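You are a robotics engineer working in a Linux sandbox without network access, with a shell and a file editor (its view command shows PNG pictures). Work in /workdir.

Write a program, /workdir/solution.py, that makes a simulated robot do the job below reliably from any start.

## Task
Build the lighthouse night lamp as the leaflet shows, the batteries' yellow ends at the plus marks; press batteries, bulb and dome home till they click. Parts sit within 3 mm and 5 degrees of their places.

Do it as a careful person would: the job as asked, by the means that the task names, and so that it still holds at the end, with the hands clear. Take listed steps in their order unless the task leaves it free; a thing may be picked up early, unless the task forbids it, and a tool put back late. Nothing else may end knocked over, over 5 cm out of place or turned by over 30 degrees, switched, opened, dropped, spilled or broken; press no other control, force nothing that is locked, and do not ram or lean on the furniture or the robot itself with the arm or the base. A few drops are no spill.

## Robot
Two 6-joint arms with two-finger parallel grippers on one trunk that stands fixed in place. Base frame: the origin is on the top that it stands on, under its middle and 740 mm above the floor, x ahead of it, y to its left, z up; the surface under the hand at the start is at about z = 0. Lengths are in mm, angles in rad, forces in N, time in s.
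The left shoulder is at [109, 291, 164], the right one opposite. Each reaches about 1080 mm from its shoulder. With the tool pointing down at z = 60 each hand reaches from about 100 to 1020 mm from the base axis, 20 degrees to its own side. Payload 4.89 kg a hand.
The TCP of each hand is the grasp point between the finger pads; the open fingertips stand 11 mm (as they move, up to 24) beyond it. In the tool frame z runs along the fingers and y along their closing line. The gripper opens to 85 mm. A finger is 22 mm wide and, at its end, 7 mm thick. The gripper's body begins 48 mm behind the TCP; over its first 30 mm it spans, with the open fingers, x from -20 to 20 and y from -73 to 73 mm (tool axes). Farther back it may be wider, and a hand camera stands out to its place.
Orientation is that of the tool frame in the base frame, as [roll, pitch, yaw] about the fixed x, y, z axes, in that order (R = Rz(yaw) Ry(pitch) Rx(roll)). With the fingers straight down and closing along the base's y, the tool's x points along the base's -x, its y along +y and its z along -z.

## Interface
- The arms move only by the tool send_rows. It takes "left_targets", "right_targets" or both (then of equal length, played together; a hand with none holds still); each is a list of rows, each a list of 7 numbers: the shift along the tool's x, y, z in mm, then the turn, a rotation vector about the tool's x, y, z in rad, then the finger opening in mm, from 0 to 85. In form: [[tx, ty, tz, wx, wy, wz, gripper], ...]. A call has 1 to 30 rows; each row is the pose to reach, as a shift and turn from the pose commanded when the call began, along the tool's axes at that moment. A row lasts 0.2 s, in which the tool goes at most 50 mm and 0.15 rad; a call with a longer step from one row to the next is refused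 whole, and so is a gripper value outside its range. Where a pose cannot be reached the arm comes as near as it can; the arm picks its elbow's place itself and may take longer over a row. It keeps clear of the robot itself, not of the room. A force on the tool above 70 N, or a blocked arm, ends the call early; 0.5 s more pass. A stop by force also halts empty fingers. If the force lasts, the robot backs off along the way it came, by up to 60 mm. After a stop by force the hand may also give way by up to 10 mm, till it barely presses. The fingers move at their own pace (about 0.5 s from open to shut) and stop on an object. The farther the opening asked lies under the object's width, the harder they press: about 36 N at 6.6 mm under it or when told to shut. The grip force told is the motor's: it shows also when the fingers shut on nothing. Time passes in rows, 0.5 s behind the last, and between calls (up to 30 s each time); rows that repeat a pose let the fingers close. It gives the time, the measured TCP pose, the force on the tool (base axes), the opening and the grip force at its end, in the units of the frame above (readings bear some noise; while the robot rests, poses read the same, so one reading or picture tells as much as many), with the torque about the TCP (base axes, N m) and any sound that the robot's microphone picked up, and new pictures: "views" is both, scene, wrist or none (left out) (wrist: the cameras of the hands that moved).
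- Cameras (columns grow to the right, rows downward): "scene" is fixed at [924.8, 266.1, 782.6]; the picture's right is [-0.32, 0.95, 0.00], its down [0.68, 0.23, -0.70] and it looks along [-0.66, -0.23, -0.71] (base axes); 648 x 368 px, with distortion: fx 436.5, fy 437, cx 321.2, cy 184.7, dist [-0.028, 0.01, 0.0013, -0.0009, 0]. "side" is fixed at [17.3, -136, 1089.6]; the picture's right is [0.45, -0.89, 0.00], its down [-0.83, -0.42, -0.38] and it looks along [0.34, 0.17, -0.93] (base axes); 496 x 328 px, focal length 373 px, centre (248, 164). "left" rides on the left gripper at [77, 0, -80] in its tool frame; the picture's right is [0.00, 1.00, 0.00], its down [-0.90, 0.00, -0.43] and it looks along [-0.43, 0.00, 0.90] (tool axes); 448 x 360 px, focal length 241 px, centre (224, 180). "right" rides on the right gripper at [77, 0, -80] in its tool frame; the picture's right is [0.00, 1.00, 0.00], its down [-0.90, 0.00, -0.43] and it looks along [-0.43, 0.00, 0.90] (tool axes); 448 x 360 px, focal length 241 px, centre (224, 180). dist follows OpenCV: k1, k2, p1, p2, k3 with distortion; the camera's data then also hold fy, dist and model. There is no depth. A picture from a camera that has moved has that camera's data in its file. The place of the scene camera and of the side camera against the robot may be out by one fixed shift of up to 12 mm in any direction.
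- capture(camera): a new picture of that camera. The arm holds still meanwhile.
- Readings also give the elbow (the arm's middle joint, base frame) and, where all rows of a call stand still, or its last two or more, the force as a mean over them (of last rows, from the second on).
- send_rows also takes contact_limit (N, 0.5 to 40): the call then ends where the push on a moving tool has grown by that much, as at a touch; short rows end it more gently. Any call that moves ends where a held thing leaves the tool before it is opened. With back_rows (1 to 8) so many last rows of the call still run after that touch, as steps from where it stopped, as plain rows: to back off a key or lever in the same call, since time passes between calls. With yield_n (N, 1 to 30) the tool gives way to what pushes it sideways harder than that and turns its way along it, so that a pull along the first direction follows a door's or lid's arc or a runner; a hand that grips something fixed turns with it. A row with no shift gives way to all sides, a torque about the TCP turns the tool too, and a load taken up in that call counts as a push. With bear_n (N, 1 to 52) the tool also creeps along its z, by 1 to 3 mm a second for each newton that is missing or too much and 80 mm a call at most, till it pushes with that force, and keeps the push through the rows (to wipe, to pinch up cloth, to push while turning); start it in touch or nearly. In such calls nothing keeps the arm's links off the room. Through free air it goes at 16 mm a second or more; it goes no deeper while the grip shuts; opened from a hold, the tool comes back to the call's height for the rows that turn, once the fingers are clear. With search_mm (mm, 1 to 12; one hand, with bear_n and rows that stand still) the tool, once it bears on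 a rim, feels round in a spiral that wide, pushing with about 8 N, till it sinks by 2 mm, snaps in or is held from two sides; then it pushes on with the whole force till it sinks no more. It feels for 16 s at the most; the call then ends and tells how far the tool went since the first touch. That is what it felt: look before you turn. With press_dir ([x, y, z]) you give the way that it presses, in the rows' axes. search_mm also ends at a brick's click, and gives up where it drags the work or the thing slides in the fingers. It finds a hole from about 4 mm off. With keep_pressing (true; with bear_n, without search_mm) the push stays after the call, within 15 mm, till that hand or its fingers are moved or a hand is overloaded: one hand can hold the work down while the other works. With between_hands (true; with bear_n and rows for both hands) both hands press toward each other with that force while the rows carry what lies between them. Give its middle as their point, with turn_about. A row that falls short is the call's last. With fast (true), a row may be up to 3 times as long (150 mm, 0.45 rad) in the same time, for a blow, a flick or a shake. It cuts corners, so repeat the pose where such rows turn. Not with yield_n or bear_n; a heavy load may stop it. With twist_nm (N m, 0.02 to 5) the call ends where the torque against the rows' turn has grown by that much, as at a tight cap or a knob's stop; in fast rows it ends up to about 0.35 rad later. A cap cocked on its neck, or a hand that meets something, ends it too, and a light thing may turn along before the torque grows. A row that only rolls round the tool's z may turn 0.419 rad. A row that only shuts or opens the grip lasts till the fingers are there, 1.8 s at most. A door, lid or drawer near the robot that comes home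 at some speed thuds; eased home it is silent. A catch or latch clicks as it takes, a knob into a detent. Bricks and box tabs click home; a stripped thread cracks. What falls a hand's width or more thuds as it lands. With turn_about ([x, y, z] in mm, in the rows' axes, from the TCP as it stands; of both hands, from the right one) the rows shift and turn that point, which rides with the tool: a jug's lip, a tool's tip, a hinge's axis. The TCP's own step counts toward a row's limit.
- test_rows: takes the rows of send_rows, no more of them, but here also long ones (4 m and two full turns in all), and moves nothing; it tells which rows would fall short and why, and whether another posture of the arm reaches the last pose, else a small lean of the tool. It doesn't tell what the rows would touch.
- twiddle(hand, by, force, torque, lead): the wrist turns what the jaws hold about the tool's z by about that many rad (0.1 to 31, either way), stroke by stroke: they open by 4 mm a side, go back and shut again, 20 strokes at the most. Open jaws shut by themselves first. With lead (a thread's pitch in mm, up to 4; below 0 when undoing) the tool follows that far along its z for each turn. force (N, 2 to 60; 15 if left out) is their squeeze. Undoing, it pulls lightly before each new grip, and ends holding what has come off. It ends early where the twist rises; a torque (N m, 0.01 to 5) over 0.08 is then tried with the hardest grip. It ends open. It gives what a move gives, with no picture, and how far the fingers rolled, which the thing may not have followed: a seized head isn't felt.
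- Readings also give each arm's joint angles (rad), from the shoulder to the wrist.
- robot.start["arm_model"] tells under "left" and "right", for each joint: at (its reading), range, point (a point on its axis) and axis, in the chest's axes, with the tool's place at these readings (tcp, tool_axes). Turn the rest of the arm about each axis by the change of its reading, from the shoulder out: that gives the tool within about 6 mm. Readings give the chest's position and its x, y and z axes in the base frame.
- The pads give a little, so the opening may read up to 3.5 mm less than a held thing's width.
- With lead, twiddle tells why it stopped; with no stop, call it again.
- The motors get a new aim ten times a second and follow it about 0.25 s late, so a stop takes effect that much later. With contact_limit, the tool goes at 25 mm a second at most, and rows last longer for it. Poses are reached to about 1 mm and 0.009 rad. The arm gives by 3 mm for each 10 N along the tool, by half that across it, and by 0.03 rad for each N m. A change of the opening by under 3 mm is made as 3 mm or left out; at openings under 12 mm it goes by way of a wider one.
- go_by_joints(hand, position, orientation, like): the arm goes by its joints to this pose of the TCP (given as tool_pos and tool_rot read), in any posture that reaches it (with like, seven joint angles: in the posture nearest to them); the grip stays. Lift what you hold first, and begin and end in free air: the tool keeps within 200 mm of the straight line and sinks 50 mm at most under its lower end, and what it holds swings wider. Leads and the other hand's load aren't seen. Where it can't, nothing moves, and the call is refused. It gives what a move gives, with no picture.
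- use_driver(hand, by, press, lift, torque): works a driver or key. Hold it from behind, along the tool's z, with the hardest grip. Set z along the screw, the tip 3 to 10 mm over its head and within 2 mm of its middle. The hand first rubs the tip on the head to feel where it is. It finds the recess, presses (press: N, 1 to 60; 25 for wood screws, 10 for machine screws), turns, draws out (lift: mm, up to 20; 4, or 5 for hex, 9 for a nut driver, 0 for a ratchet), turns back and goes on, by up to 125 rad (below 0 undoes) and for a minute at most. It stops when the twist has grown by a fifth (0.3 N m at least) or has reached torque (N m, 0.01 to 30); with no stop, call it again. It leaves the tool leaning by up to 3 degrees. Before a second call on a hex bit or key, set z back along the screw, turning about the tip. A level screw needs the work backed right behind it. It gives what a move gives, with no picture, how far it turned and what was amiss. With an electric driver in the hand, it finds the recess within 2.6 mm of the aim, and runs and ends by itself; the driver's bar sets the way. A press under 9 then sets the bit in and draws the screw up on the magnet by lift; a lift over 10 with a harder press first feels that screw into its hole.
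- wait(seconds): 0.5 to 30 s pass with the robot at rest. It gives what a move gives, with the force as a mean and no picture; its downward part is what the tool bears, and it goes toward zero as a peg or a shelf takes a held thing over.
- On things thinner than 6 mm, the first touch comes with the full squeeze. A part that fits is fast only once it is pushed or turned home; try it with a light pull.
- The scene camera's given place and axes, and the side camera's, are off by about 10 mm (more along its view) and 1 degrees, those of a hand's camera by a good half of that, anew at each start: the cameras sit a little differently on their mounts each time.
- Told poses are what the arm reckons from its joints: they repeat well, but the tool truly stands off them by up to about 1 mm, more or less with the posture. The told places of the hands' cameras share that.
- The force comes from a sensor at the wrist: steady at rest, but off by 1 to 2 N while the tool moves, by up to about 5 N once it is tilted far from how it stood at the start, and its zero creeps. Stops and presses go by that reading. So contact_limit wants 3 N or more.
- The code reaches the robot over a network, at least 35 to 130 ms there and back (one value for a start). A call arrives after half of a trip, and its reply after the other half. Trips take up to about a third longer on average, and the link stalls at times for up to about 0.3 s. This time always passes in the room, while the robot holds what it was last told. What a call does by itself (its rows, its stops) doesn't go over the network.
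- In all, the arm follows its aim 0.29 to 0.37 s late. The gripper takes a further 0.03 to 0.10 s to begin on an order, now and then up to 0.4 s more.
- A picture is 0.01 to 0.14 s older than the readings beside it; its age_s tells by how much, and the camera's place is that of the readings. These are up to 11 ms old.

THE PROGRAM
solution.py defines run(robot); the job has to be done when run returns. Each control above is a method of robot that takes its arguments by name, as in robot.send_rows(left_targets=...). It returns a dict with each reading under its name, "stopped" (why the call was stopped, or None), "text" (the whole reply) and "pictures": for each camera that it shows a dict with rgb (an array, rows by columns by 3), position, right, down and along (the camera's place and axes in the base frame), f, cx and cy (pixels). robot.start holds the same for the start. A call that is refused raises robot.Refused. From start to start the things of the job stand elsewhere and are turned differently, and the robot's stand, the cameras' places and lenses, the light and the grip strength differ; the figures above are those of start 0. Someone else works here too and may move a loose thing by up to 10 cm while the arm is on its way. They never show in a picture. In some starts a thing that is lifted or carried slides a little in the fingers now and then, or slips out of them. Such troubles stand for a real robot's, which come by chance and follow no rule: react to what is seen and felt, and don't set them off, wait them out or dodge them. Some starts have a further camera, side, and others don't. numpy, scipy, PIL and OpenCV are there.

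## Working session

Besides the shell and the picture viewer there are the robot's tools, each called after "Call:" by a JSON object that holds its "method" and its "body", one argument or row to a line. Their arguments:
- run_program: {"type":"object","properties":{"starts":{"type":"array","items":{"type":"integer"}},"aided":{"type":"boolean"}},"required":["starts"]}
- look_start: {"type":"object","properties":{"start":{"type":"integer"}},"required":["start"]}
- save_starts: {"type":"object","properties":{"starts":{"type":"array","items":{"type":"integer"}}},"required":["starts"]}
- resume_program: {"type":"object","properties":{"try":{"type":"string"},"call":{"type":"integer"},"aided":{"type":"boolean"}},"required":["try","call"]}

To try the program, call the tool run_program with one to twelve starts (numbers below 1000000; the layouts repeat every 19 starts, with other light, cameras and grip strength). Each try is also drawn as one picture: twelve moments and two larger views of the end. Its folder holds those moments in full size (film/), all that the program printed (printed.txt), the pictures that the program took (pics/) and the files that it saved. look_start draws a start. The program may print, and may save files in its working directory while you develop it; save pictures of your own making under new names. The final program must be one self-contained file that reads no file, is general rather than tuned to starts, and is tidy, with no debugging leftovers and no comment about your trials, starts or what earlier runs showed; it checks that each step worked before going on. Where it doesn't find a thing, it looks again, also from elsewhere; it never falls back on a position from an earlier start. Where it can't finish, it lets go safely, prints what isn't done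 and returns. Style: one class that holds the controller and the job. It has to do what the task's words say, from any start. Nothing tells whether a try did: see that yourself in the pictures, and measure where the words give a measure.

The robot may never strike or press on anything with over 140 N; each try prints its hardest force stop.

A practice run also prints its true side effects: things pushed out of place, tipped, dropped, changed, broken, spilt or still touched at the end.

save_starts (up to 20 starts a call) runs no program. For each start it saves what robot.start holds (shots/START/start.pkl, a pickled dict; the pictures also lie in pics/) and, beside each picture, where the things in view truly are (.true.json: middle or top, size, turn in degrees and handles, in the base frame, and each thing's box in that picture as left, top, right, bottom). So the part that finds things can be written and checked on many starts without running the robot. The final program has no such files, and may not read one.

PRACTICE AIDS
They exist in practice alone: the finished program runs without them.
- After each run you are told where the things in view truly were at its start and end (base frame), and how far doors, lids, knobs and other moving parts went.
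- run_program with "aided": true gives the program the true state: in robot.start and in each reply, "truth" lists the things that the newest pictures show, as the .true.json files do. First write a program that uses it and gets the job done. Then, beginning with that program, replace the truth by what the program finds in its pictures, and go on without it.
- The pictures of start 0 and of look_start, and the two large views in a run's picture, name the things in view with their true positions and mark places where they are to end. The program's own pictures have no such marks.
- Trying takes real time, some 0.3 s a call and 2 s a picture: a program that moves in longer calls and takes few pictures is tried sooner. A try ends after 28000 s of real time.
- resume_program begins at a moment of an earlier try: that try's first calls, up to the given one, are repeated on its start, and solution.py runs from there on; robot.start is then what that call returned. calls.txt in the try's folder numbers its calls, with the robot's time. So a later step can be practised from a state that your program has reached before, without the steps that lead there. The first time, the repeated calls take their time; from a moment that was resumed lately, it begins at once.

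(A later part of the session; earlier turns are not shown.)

```bash
cd /workdir; cat src/70_handling*
```

```text
    # ------------------------------------------------------------------------ planning

    def berth(self, side, tool, wide, narrow, scene, bare):
        """A cost for working at a pose and leaving it upward or backward; infinite if there is no room.

        The open fingers have to clear the scene, and the shut ones the scene without the part (bare).
        """
        ways = [tool] + [way for s in (0.15, 0.45, 1) for way in (shift(0, 0, HOVER * s) @ tool, tool @ shift(0, 0, -BACK * s))]
        joints = [joints_for(side, way) for way in ways]
        if any(q is None for q in joints) or np.abs(np.array(joints) - joints[0]).max() > 1 \
                or self.is_shunned(side, ways[-1]) or self.is_shunned(side, ways[-2]):
            return np.inf
        gap, room = clearance(side, [joints[0]] + joints[1::2], narrow, bare).min(0)
        if gap >= 1.2 and room >= -5:
            gap, room = np.minimum((gap, room), clearance(side, joints[::2], min(wide, OPEN), scene).min(0))
        return np.inf if gap < 1.2 or room < -5 else 0.15 * max(0, 4.5 - gap) + 0.1 * max(0, 14 - room)

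    def plan(self, part, goals, worst=9.0, skews=(0,)):
        """The best arm, grip and goal for bringing a part into one of some poses, given as (cost, pose); or None."""
        part.frame = levelled(part.kind, part.frame)
        full = {side: self.scene(side) for side in SIDES}
        bare = {side: self.scene(side, part) for side in SIDES}
        ends, options, berths, best = {}, [], {}, Record(cost=worst, side=None)
        for grip in grips_on(part.kind, part.frame, skews):
            key = grip.local[:3, :3].round(3).tobytes()
            if key not in ends:
                costs = [(cost + awkwardness(goal @ grip.local), k) for k, (cost, goal) in enumerate(goals)]
                ends[key] = sorted(end for end in costs if end[0] < worst)
            if ends[key]:
                options.append((grip.cost + ends[key][0][0], grip, ends[key]))
        for least, grip, endings in sorted(options, key=lambda option: option[0]):
            if least > best.cost - 0.2:
                break
            for side in SIDES:
                pick = grip_pose(part.kind, part.frame, grip)
                for opening, tightness in ((grip.span + 10, 0), (grip.span + 5, 0.5)):
                    first = grip.cost + tightness + self.berth(side, pick, opening, grip.width, full[side], bare[side])
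                    if np.isfinite(first):
                        first += 0.15 * self.effort(side, joints_for(side, pick))
                        break
                for cost, k in endings:
                    if first + cost >= best.cost:
                        break
                    put = goals[k][1] @ grip.local
                    key = side, grip.width, (put.round(2) + 0.0).tobytes()
                    if key not in berths:
                        berths[key] = self.berth(side, put, grip.width + 6, grip.width, bare[side], bare[side])
                    if np.isfinite(berths[key]):
                        cost += first + berths[key] + 0.08 * abs(joints_for(side, put) - joints_for(side, pick))[5]
                        if cost < best.cost:
                            best = Record(cost=cost, side=side, grip=grip, opening=opening, goal=goals[k][1])
        return best if best.side else None

    def free_spots(self, part, count=3):
        """Level places with room all round, for putting a part down."""
        grid = carry(self.base, [(x, y, 0) for x in range(-340, 341, 15) for y in range(-230, 111, 15)])
        reach = 0.5 * np.hypot(*np.sort(part.kind.size)[1:]) + 6
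        grid[:, 2] = ground(self.base, grid)
        level = np.all([ground(self.base, grid + reach * heading(a)) == grid[:, 2] for a in np.arange(8) * np.pi / 4], 0)
        grid = grid[level & (grid[:, 2] <= BOARD_TOP)]
        walls = [solid for solid in self.obstacles(part) if top_of(solid) > BOARD_TOP + 1]
        room = np.min([distance_to(solid, grid + 8 * Z) for solid in walls], 0) - reach
        apart = np.min([np.linalg.norm((grid - foot)[:, :2], axis=1) for foot in (0 * X, SHOULDER, SHOULDER * MIRROR["left"])], 0)
        merits = np.minimum(room, 45) + 0.5 * np.minimum(apart, 230) - 0.03 * np.linalg.norm(grid - part.frame[:3, 3], axis=1)
        chosen = []
        for k in np.argsort(-merits):
            if room[k] > 8 and len(chosen) < count and all(np.linalg.norm(grid[k] - other) > 70 for other in chosen):
                chosen.append(grid[k])
        return chosen

    def righting_cost(self, part, frame, up):
        """A cost for taking a part that lies in a pose from the side that has to come up (in its own axes)."""
        top = (frame[:3, :3] @ up) * [1, 1, 0]
        if np.linalg.norm(top) < 0.3:
            return 0.0
        along, closing = -unit(unit(top) + Z), unit(np.cross(top, Z))
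        place = carry(frame, part.kind.centre) - 32 * along
        tools = [pose(np.column_stack([np.cross(line, along), line, along]), place) for line in (closing, -closing)]
        scenes = {side: self.scene(side, part) for side in SIDES}
        costs = [min(self.berth(side, tool, 40, 40, scenes[side], scenes[side]), 3) for side in SIDES for tool in tools]
        return min(costs) + 0.3 * np.mean(costs)

    def plan_regrip(self, part, wanted):
        """A way to put a part down so that it can be taken better: as it is to sit, or else on the way there."""
        kind = part.kind
        rests = sorted(kind.rests, key=lambda rest: angle_between(rest[2, :3], wanted[2, :3]))
        tries = [(rank, rest, (0,)) for rank, rest in enumerate(rests)]
        if kind.size[2] > 1.5 * kind.size[0] and abs(part.frame[2, 2]) < 0.75:
            tries += [(rank, rest, (-0.35, 0.35, -0.7, 0.7)) for rank, rest, _ in tries if abs(rest[2, 2]) < 0.1]
        for rank, rest, skews in tries:
            # The bulb stands only in its holder, and may be let go a little above its seat there.
            in_holder = kind.name == "bulb" and rank == 0
            for spot in [carry(self.holder.frame, (HOLDER_SEAT + 2.5) * Z)] if in_holder else self.free_spots(part, 2):
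                goals = []
                for spin in SPINS:
                    goal = shift(*spot) @ turn(Z * yaw_of(self.base)) @ spin @ rest
                    off = min(np.linalg.norm(turn_between(form, wanted)) for form in alike(kind, goal))
                    cost = self.righting_cost(part, goal, wanted[2, :3]) if rank else 0.4 * off
                    goals += [(cost, form) for form in (alike(kind, goal) if abs(goal[2, 2]) < 0.99 else [goal])]
                found = self.plan(part, goals, 14.0 if any(skews) else 10.5 if rank else 7.5, skews)
                if found:
                    found.in_holder = in_holder
                    return found
        return None

    # ------------------------------------------------------------------------ handling

    def holding(self):
        """Whether the fingers still have the part between them."""
        return self.width(self.held.side) > self.opening[self.held.side] + 1.2

    def take(self, part, plan, views):
        """Grips a part and lifts it; tells whether the hand has it."""
        side, grip, kind = plan.side, plan.grip, part.kind
        ready = grip_pose(kind, part.frame, grip) @ shift(0, 0, -BACK)
        self.set_fingers(side, plan.opening)
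        if not self.travel(side, joints_for(side, ready)):
            self.shunned.append((side, ready))
            return False
        view, others = self.picture(side), self.known(part)
        slack = [2, 2, 1, 0.04, 0.04, 0.04] if part.rest is None else [2, 2, 1e-3, 1e-4, 1e-4, 0.04]
        found = fit(kind.shape, part.frame, views + [view] * 2, others, slack, (5, 3, 2))
        self.dev_part('last', part, found, views + [view]) #DEV
        last = judge(kind.shape, found.frame, [view], others)
        if last.score < 0.33 and last.shown > 0.35 or misfit(kind, found.frame, part.frame).aside > 4:
            return False
        part.frame, tool = found.frame, grip_pose(kind, found.frame, grip)
        if not self.in_reach(side, [tool, shift(0, 0, HOVER) @ tool]):
            self.shunned.append((side, ready))
            return False
        self.line(side, tool @ shift(0, 0, -BACK * 0.75))
        if not self.line(side, tool, 5, contact_limit=7):
            self.trim(side, tool)
        if np.linalg.norm(self.tool(side)[:3, 3] - tool[:3, 3]) < 2.5:
            self.set_fingers(side, grip.width - 7)
            miss = carry(inverse(self.tool(side)), tool[:3, 3])
            self.say('  gripped', self.width(side), grip.width, miss.round(1), self.reading[side + '_ft_force'], self.reading[side + '_grasp_force']) #DEV
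            if grip.width - 4 < self.width(side) < grip.span + 2.5:
                local = shift(miss[0], 0, miss[2]) @ inverse(grip.local)
                self.held = Record(side=side, part=part, width=self.width(side), local=local, gripped=local,
                                   origin=tool @ inverse(grip.local))
                self.line(side, shift(0, 0, HOVER) @ self.tool(side), 10)
                return self.holding()
        self.draw_back(side, plan.opening)
        return False

    def draw_back(self, side, opening):
        self.set_fingers(side, opening)
        self.line(side, self.tool(side) @ shift(0, 0, -BACK), 12)

    def let_go(self):
        """Opens the fingers and draws the hand back."""
        held, self.held = self.held, None
        held.part.frame, held.part.rest = self.tool(held.side) @ held.local, None
        self.draw_back(held.side, held.width + 6)

    def look_held(self):
        """Sees how the part sits in the fingers; gives the view, or None if it is gone or sits badly."""
        held, kind = self.held, self.held.part.kind
        view = self.picture(held.side)
        if not self.holding():
            return None
        found = fit_in_hand(kind, view.tool @ held.gripped, view)
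        self.dev_hold(found, view) #DEV
        held.local = inverse(view.tool) @ found.frame
        if found.slid:
            held.gripped = held.local
        view.carried = [Record(shape=kind.shape, frame=found.frame)]
        return view if found.score > 0.33 or found.shown < 0.3 else None

    def carry_to(self, goal):
        """Brings the held part to hover over a pose; tells whether it got there."""
        side, hover = self.held.side, self.hold_at(goal, HOVER)
        joints = joints_for(side, hover)
        if joints is not None and self.travel(side, joints):
            return self.holding()
        if self.holding():
            self.shunned.append((side, hover))
        return False

    def hold_at(self, goal, height=0.0):
        """The tool's pose that has the held part so high over a pose."""
        return shift(0, 0, height) @ goal @ inverse(self.held.local)

    def height_over(self, goal):
        return self.tool(self.held.side)[2, 3] - self.hold_at(goal)[2, 3]

    def feel_down(self, goal):
        """Lowers the held part slowly till it touches; gives its height over a pose, or None if it meets nothing."""
        side = self.held.side
        touched = self.play(side, glide(self.tool(side), self.hold_at(goal, -10), 0.8)[1:], 0.81, contact_limit=4)
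        self.say('  felt', round(self.height_over(goal), 2), self.reading[side + '_ft_force'], (self.reading['stopped'] or '')[:18], self.sound()) #DEV
        return self.height_over(goal) if touched else None

    def set_down(self, goal):
        """Puts the held part on the table or the board; tells whether it did."""
        side = self.held.side
        if not self.carry_to(goal):
            return False
        self.look_held()
        if not self.holding() or self.line(side, self.hold_at(goal, 7), 10, contact_limit=6) and self.height_over(goal) > 14:
            return False
        self.feel_down(goal)
        self.let_go()
        return True

    def unload(self):
        """Frees the hand after a step has failed: puts the part back, or notes that it has slipped out."""
        held, side = self.held, self.held.side
        part = held.part
        if self.holding():
            self.line(side, shift(0, 0, 25) @ self.tool(side), 8)
            level = shift(0, 0, -ground(self.base, held.origin[:3, 3])) @ held.origin
            spots = [shift(*(spot - level[:3, 3] * [1, 1, 0])) @ level for spot in self.free_spots(part)]
            for goal in [held.origin] + spots:
                if self.holding() and self.set_down(goal):
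                    return
        if self.holding():
            self.line(side, shift(0, 0, -self.tool(side)[2, 3]) @ self.tool(side), 3, contact_limit=5)
            return self.let_go()
        self.say('LOST', part.kind.name, (self.tool(side) @ held.local)[:3, 3].round()) #DEV
        self.held, part.frame, part.near = None, None, (self.tool(side) @ held.local)[:3, 3]
        self.draw_back(side, held.width + 6)

    # ------------------------------------------------------------------------ building

    def footing(self, part):
        """The built part that a part sits on, or else the base."""
        for other in self.parts:
            if other.place is not None and other.kind.name == FOOTINGS.get(part.kind.name):
                return other
        return Record(shape=BASE_SHAPE, frame=self.base, place=np.eye(4))

    def aim(self, below, goal, views):
        """Shifts a goal by how far the views show what is below it off where it should be."""
        nominal = self.base @ below.place
        others = [thing for thing in self.known() if thing.shape is not below.shape]
        slack = [2, 2, 0.5, 1e-4, 1e-4, 0.01 if np.ptp(below.shape.points[:, 0]) > 70 else 1e-4]
        found = fit(below.shape, below.frame, views, others, slack, (5, 3, 2))
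        self.dev_aim(below, found, nominal, views, others) #DEV
        return (found.frame if found.score > 0.3 else below.frame) @ inverse(nominal) @ goal

    def insert(self, below, nominal, depth, catch):
        """Sets the held part into a seat, trying round it by touch; gives the pose at which it went in, or None."""
        side = self.held.side
        views = [self.look_held() if self.carry_to(nominal) else None]
        if not views[0]:
            return None
        self.line(side, self.hold_at(self.aim(below, nominal, views), depth + 9), 10, contact_limit=6)
        for number, (ahead, aside) in enumerate(PROBES):
            if number % 6 == 0:
                views.append(self.look_held())
                if not views[-1]:
                    return None
                goal = self.aim(below, nominal, views[:2])
            closing = unit(self.tool(side)[:3, 1] * [1, 1, 0])
            tried = shift(*(ahead * np.cross(Z, closing) + aside * closing)) @ goal
            above = self.hold_at(tried, max(depth + 3, min(self.height_over(goal), depth + 5)))
            self.line(side, above, 3)
            self.trim(side, above)
            height = self.feel_down(tried)
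            if height is None or not self.holding():
                return None
            if height < (depth + catch) / 2 + 0.3 or self.heard_click:
                self.say('  in at', (ahead, aside), tried[:3, 3].round(1)) #DEV
                return tried
            self.line(side, shift(0, 0, max(3, depth + 3 - height)) @ self.tool(side), 3)
        return None

    def press(self, side, forces):
        """Pushes down harder and harder till a click is heard, and takes the push off again."""
        for force in forces:
            if not self.heard_click:
                self.send(side, [self.tool(side)] * 6, bear_n=force, press_dir=(-self.tool(side)[2, :3]).tolist())
                self.say('  pressed', force, self.tool(side)[:3, 3].round(1), self.reading[side + '_ft_force'], self.width(side), self.sound()) #DEV
        for _ in range(6):
            push = self.reading[side + "_ft_force"][2]
            if push > 4:
                self.send(side, [shift(0, 0, 0.25 * push) @ self.tool(side)])

    def press_with_tips(self, part):
        """Pushes a part that sits in its seat home with the shut fingers; tells whether it clicked."""
        middle = carry(part.frame, part.kind.centre)
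        top = carry(part.frame, part.shape.points)[:, 2].max()
        options, self.heard_click = [], False
        for side, spin in itertools.product(SIDES, SPINS[::3]):
            tool = shift(middle[0], middle[1], top + fingertip(0)) @ turn(Z * yaw_of(self.base)) @ spin @ turn(Y * np.pi)
            cost = self.berth(side, tool, 0, 0, self.scene(side, part), self.scene(side, part))
            if np.isfinite(cost):
                options.append((cost + self.effort(side, joints_for(side, tool)), side, tool))
        for _, side, tool in sorted(options, key=lambda option: option[0])[:6]:
            if self.travel(side, joints_for(side, shift(0, 0, HOVER) @ tool)):
                self.set_fingers(side, 0)
                if not self.line(side, shift(0, 0, 6) @ tool, 8, contact_limit=6):
                    self.trim(side, shift(0, 0, 6) @ tool)
                    self.line(side, shift(0, 0, -9) @ tool, 1, contact_limit=4)
                    self.say('  tips touch', (self.tool(side) - tool)[:3, 3].round(1), self.reading[side + '_ft_force']) #DEV
                    self.press(side, (20, 32, 43, 52))
                self.line(side, shift(0, 0, HOVER) @ tool, 10)
                break
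        return self.heard_click

    def sits(self, part, goal, leeway=1.0):
        """Whether a part is in its seat, though perhaps not yet pressed home."""
        kind, below = part.kind, self.footing(part)
        off = misfit(kind, part.frame, goal)
        drift = np.linalg.norm((below.frame - self.base @ below.place)[:2, 3])
        highest = max(2.4, kind.depth / 2) + (0 if part.clicked else kind.catch)
        return off.aside < 2.4 * leeway + drift and -3 * leeway < off.above < highest * leeway \
            and off.angle < (10 if kind.catch else 4) * DEG * leeway

    def look_over(self, part, views=()):
        """Looks at a part in its seat from above and from the side, and gives what the views show."""
        kind, views = part.kind, list(views)
        for elevation in (60, 35)[len(views):]:
            views += filter(None, [self.look_at(carry(part.frame, kind.centre), 110 + 0.9 * kind.size.max(), elevation * DEG,
                                                unlike=views, without=part)])
        found = max((fit(kind.shape, shift(0, 0, raised) @ part.frame, views, self.known(part), [2, 2, 1.5, 0.03, 0.03, 0.05],
                         (5, 3, 2)) for raised in (0, kind.depth)), key=lambda f: f.score)
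        self.dev_part('built', part, found, views) #DEV
        if found.score > LIKELY:
            part.frame = found.frame
        return found

    def verify(self, part, goal, views=()):
        return self.look_over(part, views).score > LIKELY and self.sits(part, goal)

    def stage(self, part, plan):
        """Puts the held part down to take it anew; tells whether it did."""
        if not plan.in_holder:
            return self.set_down(plan.goal)
        seat = self.insert(self.holder, shift(0, 0, -2.5) @ plan.goal, 8 - HOLDER_SEAT, 1.0)
        if seat is not None:
            self.let_go()
        return seat is not None

    def seat(self, part, plan, goal):
        """Sets the held part in its place and lets go; tells whether it went in."""
        side, below = plan.side, self.footing(part)
        seat = self.insert(below, plan.goal, part.kind.depth, part.kind.catch)
        if seat is None:
            return False
        drift = (below.frame - self.base @ below.place)[:3, 3] * [1, 1, 0]
        if part.kind.catch:
            self.press(side, (12, 22))
        elif np.linalg.norm(drift) > 0.8:
            # The seats have some play, which is used to keep the tower over its foot.
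            seat = shift(*-unit(drift) * 0.9) @ seat
            self.trim(side, shift(*-unit(drift) * 0.9) @ self.tool(side))
            self.say('  centred', drift.round(1), self.reading[side + '_ft_force']) #DEV
        self.let_go()
        part.frame, part.clicked = seat @ inverse(plan.goal) @ goal, self.heard_click
        return True

    def bring(self, part, goal, views):
        """Takes a loose part to its place, or a step nearer to it; gives the arm that did so, or None."""
        kind, forms = part.kind, [(0, form) for form in alike(part.kind, goal)]
        if kind.name == "tube" and abs(part.frame[2, 2]) < 0.5:
            ends = part.frame, part.frame @ shift(0, 0, kind.size[2]) @ turn(Y * np.pi)
            part.frame = min(ends, key=lambda frame: self.righting_cost(part, frame, Z))
        direct = self.plan(part, forms, 3.0) if part.rest is not None else None
        if part.rest is not None and not direct and angle_between(part.frame[2, :3], goal[2, :3]) < 0.1 and part.staged:
            direct = self.plan(part, forms)
        plan = direct or self.plan_regrip(part, goal)
        if not plan:
            plan = direct = self.plan(part, forms)
        self.dev_plan(part, plan, direct) #DEV
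        if not plan:
            self.shunned = []
        elif self.take(part, plan, views):
            self.heard_click, part.clicked, part.presses = False, False, 0
            if self.seat(part, plan, goal) if direct else self.stage(part, plan):
                part.staged = True
                return plan.side
        if self.held:
            self.unload()
            if part.frame is None and np.linalg.norm((part.near - goal[:3, 3])[:2]) < 12:
                part.frame = goal
        return None

    def mount(self, part, place):
        """Makes one attempt to get a part into its place, and notes the place if it is seen there then."""
        kind, goal = part.kind, self.base @ place
        views = self.locate(part)
        if not self.sits(part, goal) or part.presses >= 2 and not part.clicked:
            side = self.bring(part, goal, views)
            if side is None:
                return self.review(place)
            if not (self.sits(part, goal) and self.verify(part, goal, [self.picture(side)])):
                return
        if kind.catch and not part.clicked:
            part.clicked, part.presses = self.press_with_tips(part), part.presses + 1
            if not (self.verify(part, goal) and part.clicked):
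                return
        way = carry(part.frame, kind.centre) - carry(goal, kind.centre)
        part.place, part.frame, part.attempts = place, shift(way[0], way[1], 0) @ goal, 0
        self.say('PLACED', kind.name, self.dev_truth(kind, part.frame)) #DEV

    def review(self, place):
        """Looks over the parts built at a place from the top down, and takes those for loose that have come off."""
        for part in self.parts[::-1]:
            if part.place is not None and np.allclose(part.place[:2, 3], place[:2, 3]):
                before, found = part.frame, self.look_over(part)
                if found.shown < 0.6 or found.score > 0.3 and self.sits(part, self.base @ part.place, 1.5):
                    part.frame = before
                    return
                self.say('UNDONE', part.kind.name) #DEV
                part.place, part.rest = None, None

    def open_steps(self):
        """The leaflet's steps that are not done, as (kind, place)."""
        return [(kind, place) for kind in KIT for place in kind.places if not any(part.place is place for part in self.parts)]

    def build(self):
        """Works through the leaflet, looks the lamp over, and mends what has come off."""
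        self.survey()
        for _ in range(3):
            while self.open_steps():
                kind, place = self.open_steps()[0]
                spot = (self.base @ place)[:3, 3]
                part = min((part for part in self.parts if part.kind is kind and part.place is None),
                           key=lambda p: np.inf if p.frame is None else np.linalg.norm(p.frame[:3, 3] - spot))
                part.attempts, self.attempts = part.attempts + 1, self.attempts + 1
                if part.attempts > 14 or self.attempts > 80:
                    raise RuntimeError(f"the {kind.name} cannot be put in its place")
                self.mount(part, place)
            for spot in (TOWER_AT, HOUSE_AT, *PEGS):
                self.review(shift(*spot, 0))
            if not self.open_steps():
                return

    def clear_hands(self):
        """Puts down what is held and takes both arms away from the work."""
        if self.held:
            self.unload()
        for side in SIDES:
            self.park(side)

    def work(self):
        for step in (self.build, self.clear_hands):
            try:
                step()
            except RuntimeError as trouble:
                print(f"Stopped: {trouble}.")
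        missing = [kind.name for kind, _ in self.open_steps()]
        print(f"Not done: {', '.join(missing)}." if missing else "The lamp is built.")

#DEVCODE

def run(robot):
    LampBuilder(robot).work()
def run(robot): LampBuilder(robot).dev_work() #DEV
```

```bash
cd /workdir; cat src/10_geometry.py src/20_robot.py src/30_shapes.py
```

```text
"""Builds the lighthouse night lamp with two arms and their hand cameras.

Lengths are in mm, angles in rad and forces in N. A pose is a 4 x 4 matrix.
"""
import itertools
import re
from functools import lru_cache
from types import SimpleNamespace as Record

import cv2
import numpy as np
from scipy.spatial import ConvexHull
from scipy.spatial.distance import cdist
from scipy.spatial.transform import Rotation

# ---------------------------------------------------------------------------- poses

X, Y, Z = np.eye(3)
DEG = np.pi / 180


def pose(rotation=np.eye(3), place=(0, 0, 0)):
    result = np.eye(4)
    result[:3, :3], result[:3, 3] = rotation, place
    return result


def shift(x, y, z):
    return pose(place=(x, y, z))


def turn(vector):
    return pose(cv2.Rodrigues(np.array(vector, float))[0])


def inverse(frame):
    return pose(frame[:3, :3].T, -frame[:3, :3].T @ frame[:3, 3])


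def carry(frame, points):
    return np.asarray(points, float) @ frame[:3, :3].T + frame[:3, 3]


def unit(vector):
    return vector / (np.linalg.norm(vector, axis=-1, keepdims=True) + 1e-12)


def angle_between(a, b):
    return float(np.arccos(np.clip(unit(a) @ unit(b), -1, 1)))


def turn_between(a, b):
    """The rotation vector that leads from pose a to pose b, in a's axes."""
    return Rotation.from_matrix(a[:3, :3].T @ b[:3, :3]).as_rotvec()


def swing(a, b):
    """The least turn that brings direction a onto direction b."""
    axis = np.cross(a, b)
    if np.linalg.norm(axis) < 1e-9:
        axis = np.cross(a, X if abs(a[0]) < 0.9 else Y)
    return turn(unit(axis) * angle_between(a, b))


def heading(angle):
    return np.array([np.cos(angle), np.sin(angle), 0.0])


def yaw_of(frame):
    return float(np.arctan2(frame[1, 0] - frame[0, 1], frame[0, 0] + frame[1, 1]))


def wrap(angle, period=2 * np.pi):
    return (angle + period / 2) % period - period / 2


def glide(a, b, step=4.0):
    """Poses along the straight way from a to b, both included."""
    spin, way = turn_between(a, b), b[:3, 3] - a[:3, 3]
    count = int(max(np.linalg.norm(way) / step, np.linalg.norm(spin) * 330 / step)) + 2
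    return [pose((a @ turn(spin * s))[:3, :3], a[:3, 3] + way * s) for s in np.linspace(0, 1, count)]


# ---------------------------------------------------------------------------- solids


def block(low, high):
    low, high = np.array(low, float), np.array(high, float)
    return Record(frame=pose(place=(low + high) / 2), half=(high - low) / 2, round=False, bore=0.0)


def drum(radius, low, high, x=0.0, y=0.0, bore=-np.inf):
    return Record(frame=shift(x, y, (low + high) / 2), half=np.array([radius, radius, (high - low) / 2]), round=True, bore=bore)


def placed(frame, solids):
    return [Record(frame=frame @ s.frame, half=s.half, round=s.round, bore=s.bore) for s in solids]


def distance_to(solid, points):
    local = np.abs((points - solid.frame[:3, 3]) @ solid.frame[:3, :3])
    if solid.round:
        out = np.hypot(local[..., 0], local[..., 1])
        over = np.stack([np.maximum(out - solid.half[0], solid.bore - out), local[..., 2] - solid.half[2]], -1)
    else:
        over = local - solid.half
    return np.sqrt((np.maximum(over, 0) ** 2).sum(-1)) + np.minimum(over.max(-1), 0)


def top_of(solid):
    return solid.frame[2, 3] + np.abs(solid.frame[2, :3]) @ solid.half


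def beads(a, b, count, radius):
    """A string of balls (x, y, z, radius) from a to b."""
    return np.column_stack([np.linspace(a, b, count), np.full(count, float(radius))])


def skin(solids, spacing=7.0):
    """Points spread over the solids' surfaces, as balls without a radius."""
    found = []
    for solid in solids:
        axes = [np.linspace(-h, h, int(2 * h / spacing) + 2) for h in solid.half]
        if solid.round:
            around = np.linspace(0, 2 * np.pi, int(7 * solid.half[0] / spacing) + 6, endpoint=False)
            local = np.array([solid.half[0] * heading(a) + z * Z for a in around for z in axes[2]])
        else:
            local = np.array(list(itertools.product(*axes)))
            local = local[np.isclose(np.abs(local), solid.half).sum(1) >= 2]
        found.append(carry(solid.frame, local))
    points = np.vstack(found)
    return np.column_stack([points, np.zeros(len(points))])


# ---------------------------------------------------------------------------- the robot

SIDES = ("left", "right")
OTHER = {"left": "right", "right": "left"}
MIRROR = {"left": np.array([1.0, -1.0, 1.0]), "right": np.ones(3)}
SHOULDER = np.array([60.0, -420.0, 164.0])
UPPER_ARM, FOREARM, WRIST, OFFSET, TOOL = 425.0, 392.0, 100.0, 134.0, 242.0
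JOINT_LOW = np.array([-2.8, -1.55, 0.22, -1.05, 0.4, -2.92])
JOINT_HIGH = np.array([2.8, 1.85, 2.75, 4.65, 2.74, 2.92])
PARKED = np.array([1.35, -0.3, 1.1, 0.8, np.pi / 2, 0.8])
OPEN = 85.0
PAD_LENGTH, PAD_HALF_WIDTH = 37.5, 11.0
LENS = pose(np.array([[0, -0.9034, -0.4289], [1, 0, 0], [0, -0.4289, 0.9034]]), (77, 0, -80))

# Each link is a string of balls between two stations of the arm: (from, to, count, radius).
LINKS = ((0, 1, 5, 61), (2, 3, 12, 52), (4, 5, 5, 60), (5, 6, 13, 44), (7, 8, 6, 43), (9, 10, 5, 43), (11, 12, 5, 42))
LINK_OF = np.repeat(np.arange(len(LINKS)), [link[2] for link in LINKS])
ARM_RADII = np.array([float(LINKS[k][3]) for k in LINK_OF])
MAST = np.vstack([beads((0, 0, 10), (0, 0, 50), 3, 54), beads((-95, 0, 95), (62, 0, 95), 9, 30),
                  beads((0, 0, 100), (-175, 0, 790), 30, 27), beads((-170, 0, 830), (-90, 0, 830), 3, 80)])
COLUMN = {side: placed(pose(place=SHOULDER * MIRROR[side] * [1, 1, 0]), [drum(76, 0, 80), drum(60, 80, 228)])
          for side in SIDES}


def arm_at(side, joints):
    """The tool's poses and the centres of the arm's balls, for rows of six joint angles."""
    pan, lift, elbow, wrist, lean, roll = np.atleast_2d(joints).T[..., None]
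    ahead, aside = np.cos(pan) * X + np.sin(pan) * Y, np.cos(pan) * Y - np.sin(pan) * X

    def tipped(angle):
        return ahead * np.sin(angle) + Z * np.cos(angle)

    pitch = lift + elbow - wrist
    forward = tipped(pitch + np.pi / 2)
    knee = SHOULDER + UPPER_ARM * tipped(lift)
    end = knee + FOREARM * tipped(lift + elbow)
    centre = end + OFFSET * aside + WRIST * forward
    along = aside * np.cos(lean) - tipped(pitch) * np.sin(lean)
    across = -forward * np.cos(roll) - np.cross(along, forward) * np.sin(roll)
    stations = [SHOULDER + 30 * aside, SHOULDER + 150 * aside, SHOULDER + 138 * aside, knee + 138 * aside,
                knee + 150 * aside, knee + 7 * aside, end + 7 * aside, end - 10 * aside, end + OFFSET * aside,
                end + OFFSET * aside - 20 * forward, centre, centre - 20 * along, centre + 105 * along]
    balls = np.concatenate([np.linspace(stations[a], stations[b], n, axis=1) for a, b, n, _ in LINKS], 1)
    flip = MIRROR[side]
    tools = np.tile(np.eye(4), (len(pan), 1, 1))
    tools[:, :3] = np.stack([across * flip, np.cross(along * flip, across * flip), along * flip,
                             (centre + TOOL * along) * flip], -1)
    return tools, balls * flip


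def joints_for(side, tool):
    """The joint angles that reach a pose with the elbow up, or None."""
    across, _, along, place = tool[:3].T * MIRROR[side]
    centre = place - TOOL * along - SHOULDER
    spread = np.hypot(centre[0], centre[1])
    if spread < OFFSET + 35:
        return None
    pan = np.arctan2(centre[1], centre[0]) - np.arcsin(OFFSET / spread)
    ahead, aside = heading(pan), heading(pan + np.pi / 2)
    pitch = np.arctan2(-along @ ahead, -along[2])
    forward = ahead * np.cos(pitch) - Z * np.sin(pitch)
    end = centre - WRIST * forward
    bend = ((end @ ahead) ** 2 + end[2] ** 2 - UPPER_ARM ** 2 - FOREARM ** 2) / (2 * UPPER_ARM * FOREARM)
    if abs(bend) >= 1:
        return None
    elbow = np.arccos(bend)
    lift = np.arctan2(end @ ahead, end[2]) - np.arctan2(FOREARM * np.sin(elbow), UPPER_ARM + FOREARM * bend)
    roll = np.arctan2(across @ np.cross(forward, along), -across @ forward)
    joints = np.array([pan, lift, elbow, lift + elbow - pitch, np.arccos(np.clip(along @ aside, -1, 1)), roll])
    return joints if np.all(joints >= JOINT_LOW) and np.all(joints <= JOINT_HIGH) else None


def fingertip(opening):
    """How far the fingertips stand beyond the TCP; they advance as they shut."""
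    return 11 + 0.925 * (np.sqrt(57.15 ** 2 - (opening / 2 - 4.9) ** 2) - 43.04)


@lru_cache(maxsize=64)
def hand_balls(opening):
    """The gripper with its camera as balls in the tool frame."""
    tip, y = fingertip(opening), opening / 2
    joint = (0, 56 + opening / 9, -59 - 0.31 * opening)
    finger = [beads((-9, y + d, tip - 2), (9, y + d, tip - 2), 4, 2) for d in (2, 5)]
    finger += [beads((x, y + 6, tip - 11), (x, y + 6, tip - 35), 4, 6) for x in (-6, 0, 6)]
    finger += [beads((x, y + 9, tip - 45), (x, 13, -75), 5, 8) for x in (-11, 11)]
    finger += [beads((x, y + 17, tip - 46), (x, y + 25, tip - 49), 2, 9) for x in (-5, 5)]
    finger = np.vstack(finger + [beads((0, y + 25, tip - 58), joint, 4, 11)])
    body = [beads((0, -20, -68), (0, 20, -68), 3, 20), beads((0, -26, -90), (0, 26, -90), 2, 22),
            beads((0, 0, -122), (0, 0, -140), 2, 42), beads((-45, -12, -96), (-45, 12, -96), 2, 21),
            beads((79, -8, -97), (79, 8, -97), 2, 21), beads((45, 0, -115), (60, 0, -108), 2, 12)]
    return np.vstack([finger, finger * [1, -1, 1, 1]] + body)


def guard_balls(opening):
    """The balls round its hand that the robot keeps off its own body."""
    knuckle, tip = 33.5 + 0.3 * opening, opening / 2 + 1.5
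    return np.array([(0, knuckle, -62, 42), (0, -knuckle, -62, 42), (0, tip, 0, 35), (0, -tip, 0, 35),
                     (70, 0, -105, 48), (-24, 0, -102, 54)])


def clearance(side, joints, opening, scene, load=np.zeros((0, 4))):
    """For rows of joint angles: the gap to the things, and the room beyond what the robot keeps from itself."""
    tools, arm = arm_at(side, joints)
    guard, balls = guard_balls(opening), np.vstack([hand_balls(opening), load])
    hand = np.vstack([guard, balls])
    points = np.concatenate([arm, hand[:, :3] @ tools[:, :3, :3].transpose(0, 2, 1) + tools[:, None, :3, 3]], 1)
    radii = np.concatenate([ARM_RADII, hand[:, 3]])
    link = np.concatenate([LINK_OF, np.full(len(guard), len(LINKS)), np.full(len(balls), len(LINKS) + 1)])
    real, outline = link != len(LINKS), link <= len(LINKS)
    kept = radii + np.where(link < len(LINKS), 22, 0)

    def to_solid(solid, chosen, sizes):
        return (distance_to(solid, points[:, chosen]) - sizes[chosen]).min(1)

    def to_balls(others, chosen, sizes):
        gaps = (cdist(points[:, chosen].reshape(-1, 3), others[:, :3]) - others[:, 3]).min(1)
        return (gaps.reshape(len(points), -1) - sizes[chosen]).min(1)

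    things = [(points[:, real, 2] - radii[real]).min(1), to_balls(np.vstack([MAST, scene.arm]), real, radii) - 4]
    things += [to_solid(solid, real & (link >= 3), radii) for solid in COLUMN["left"] + COLUMN["right"]]
    reach = cdist(points.reshape(-1, 3), [s.frame[:3, 3] for s in scene.solids]) - np.tile(radii, len(points))[:, None]
    things += [to_solid(solid, real, radii) for solid, nearest in zip(scene.solids, reach.min(0))
               if nearest - np.linalg.norm(solid.half) < 25]
    own = [to_solid(solid, outline & (link >= 3), kept) for solid in COLUMN["left"] + COLUMN["right"]]
    own += [to_balls(MAST, link <= 4, kept) - 3, to_balls(scene.arm, outline, kept)]
    for inner, outer in ((link <= 1, outline & (link >= 5)), (link == 3, link == len(LINKS))):
        apart = np.linalg.norm(points[:, inner, None] - points[:, None, outer], axis=-1)
        own.append((apart - radii[inner, None] - kept[outer]).min((1, 2)))
    return np.column_stack([np.min(things, 0), np.min(own, 0)])


def between(a, b, step=0.02):
    """Joint angles along the straight way from a to b, both included."""
    weight = np.array([1, 1, 1, 0.5, 0.5, 0.25])
    return np.linspace(a, b, int(np.abs((b - a) * weight).max() / step) + 2)


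def grow_path(start, goal, passable):
    """A way between two postures by random trees from both ends, or None."""
    rng = np.random.default_rng(len(start))
    low = np.maximum(np.minimum(start, goal) - 0.7, JOINT_LOW)
    high = np.minimum(np.maximum(start, goal) + 0.7, JOINT_HIGH)
    trees = [[[start]], [[goal]]]
    for count in range(400):
        aim = rng.uniform(low, high)
        growing, waiting = trees[count % 2], trees[1 - count % 2]
        branch = min(growing, key=lambda b: np.linalg.norm(b[-1] - aim))
        node = branch[-1] + unit(aim - branch[-1]) * rng.uniform(0.1, 0.6)
        if not passable(branch[-1], node):
            continue
        growing.append(branch + [node])
        facing = min(waiting, key=lambda b: np.linalg.norm(b[-1] - node))
        if passable(node, facing[-1]):
            path = growing[-1] + facing[::-1]
            path = path[::-1] if count % 2 else path
            short = [0]
            while short[-1] < len(path) - 1:
                k = short[-1]
                short.append(next(j for j in range(len(path) - 1, k, -1) if j == k + 1 or passable(path[k], path[j])))
            return [path[k] for k in short]
    return None



def viewpoint(target, distance, azimuth, elevation):
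    """The pose of a camera that looks at a point, with the fingers on the far side."""
    along = -np.cos(elevation) * heading(azimuth) - np.sin(elevation) * Z
    right = heading(azimuth - np.pi / 2)
    return pose(np.column_stack([right, np.cross(along, right), along]), target - distance * along)


# ---------------------------------------------------------------------------- what things look like


def piece(colour, points, clear=False, hollow=False, faint=False):
    """A convex piece. A clear one hides nothing; a hollow one has its colour round it; a faint one counts less."""
    hull = ConvexHull(np.array(points, float))
    planes = hull.equations[np.unique(np.round(hull.equations, 3), axis=0, return_index=True)[1]]
    return Record(colour=colour, points=hull.points[hull.vertices], planes=planes, clear=clear, hollow=hollow, faint=faint)


def lathe(colour, profile, at=(0, 0), **traits):
    """A piece turned about z from a profile of (radius, height)."""
    count = 32 if max(r for r, _ in profile) > 10 else 16
    rim = np.array([heading(2 * np.pi * k / count) for k in range(count)]) * (1 + 3.3 / count ** 2)
    return piece(colour, np.vstack([rim * r + (*at, z) for r, z in profile]), **traits)


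def disc(colour, radius, z, at=(0, 0), **traits):
    return lathe(colour, [(radius, z - 0.1), (radius, z + 0.1)], at, **traits)


def slab(colour, xs, ys, zs, frame=np.eye(4), **traits):
    return piece(colour, carry(frame, list(itertools.product(xs, ys, zs))), **traits)


def shape_of(pieces):
    points, opaque = np.vstack([p.points for p in pieces]), [k for k, p in enumerate(pieces) if not p.clear]
    ends, middle = np.cumsum([len(p.points) for p in pieces]), (points.min(0) + points.max(0)) / 2
    return Record(points=points, spans=list(zip([0, *ends[:-1]], ends)), middle=middle,
                  radius=np.linalg.norm(points - middle, axis=1).max(), opaque=np.array(opaque, int),
                  planes=np.vstack([np.zeros((0, 4))] + [pieces[k].planes for k in opaque]).astype(np.float32),
                  firsts=np.cumsum([0] + [len(pieces[k].planes) for k in opaque[:-1]]),
                  colours=np.array([p.colour for p in pieces]), hollow=np.array([p.hollow for p in pieces]),
                  faint=np.array([p.faint for p in pieces]))
```

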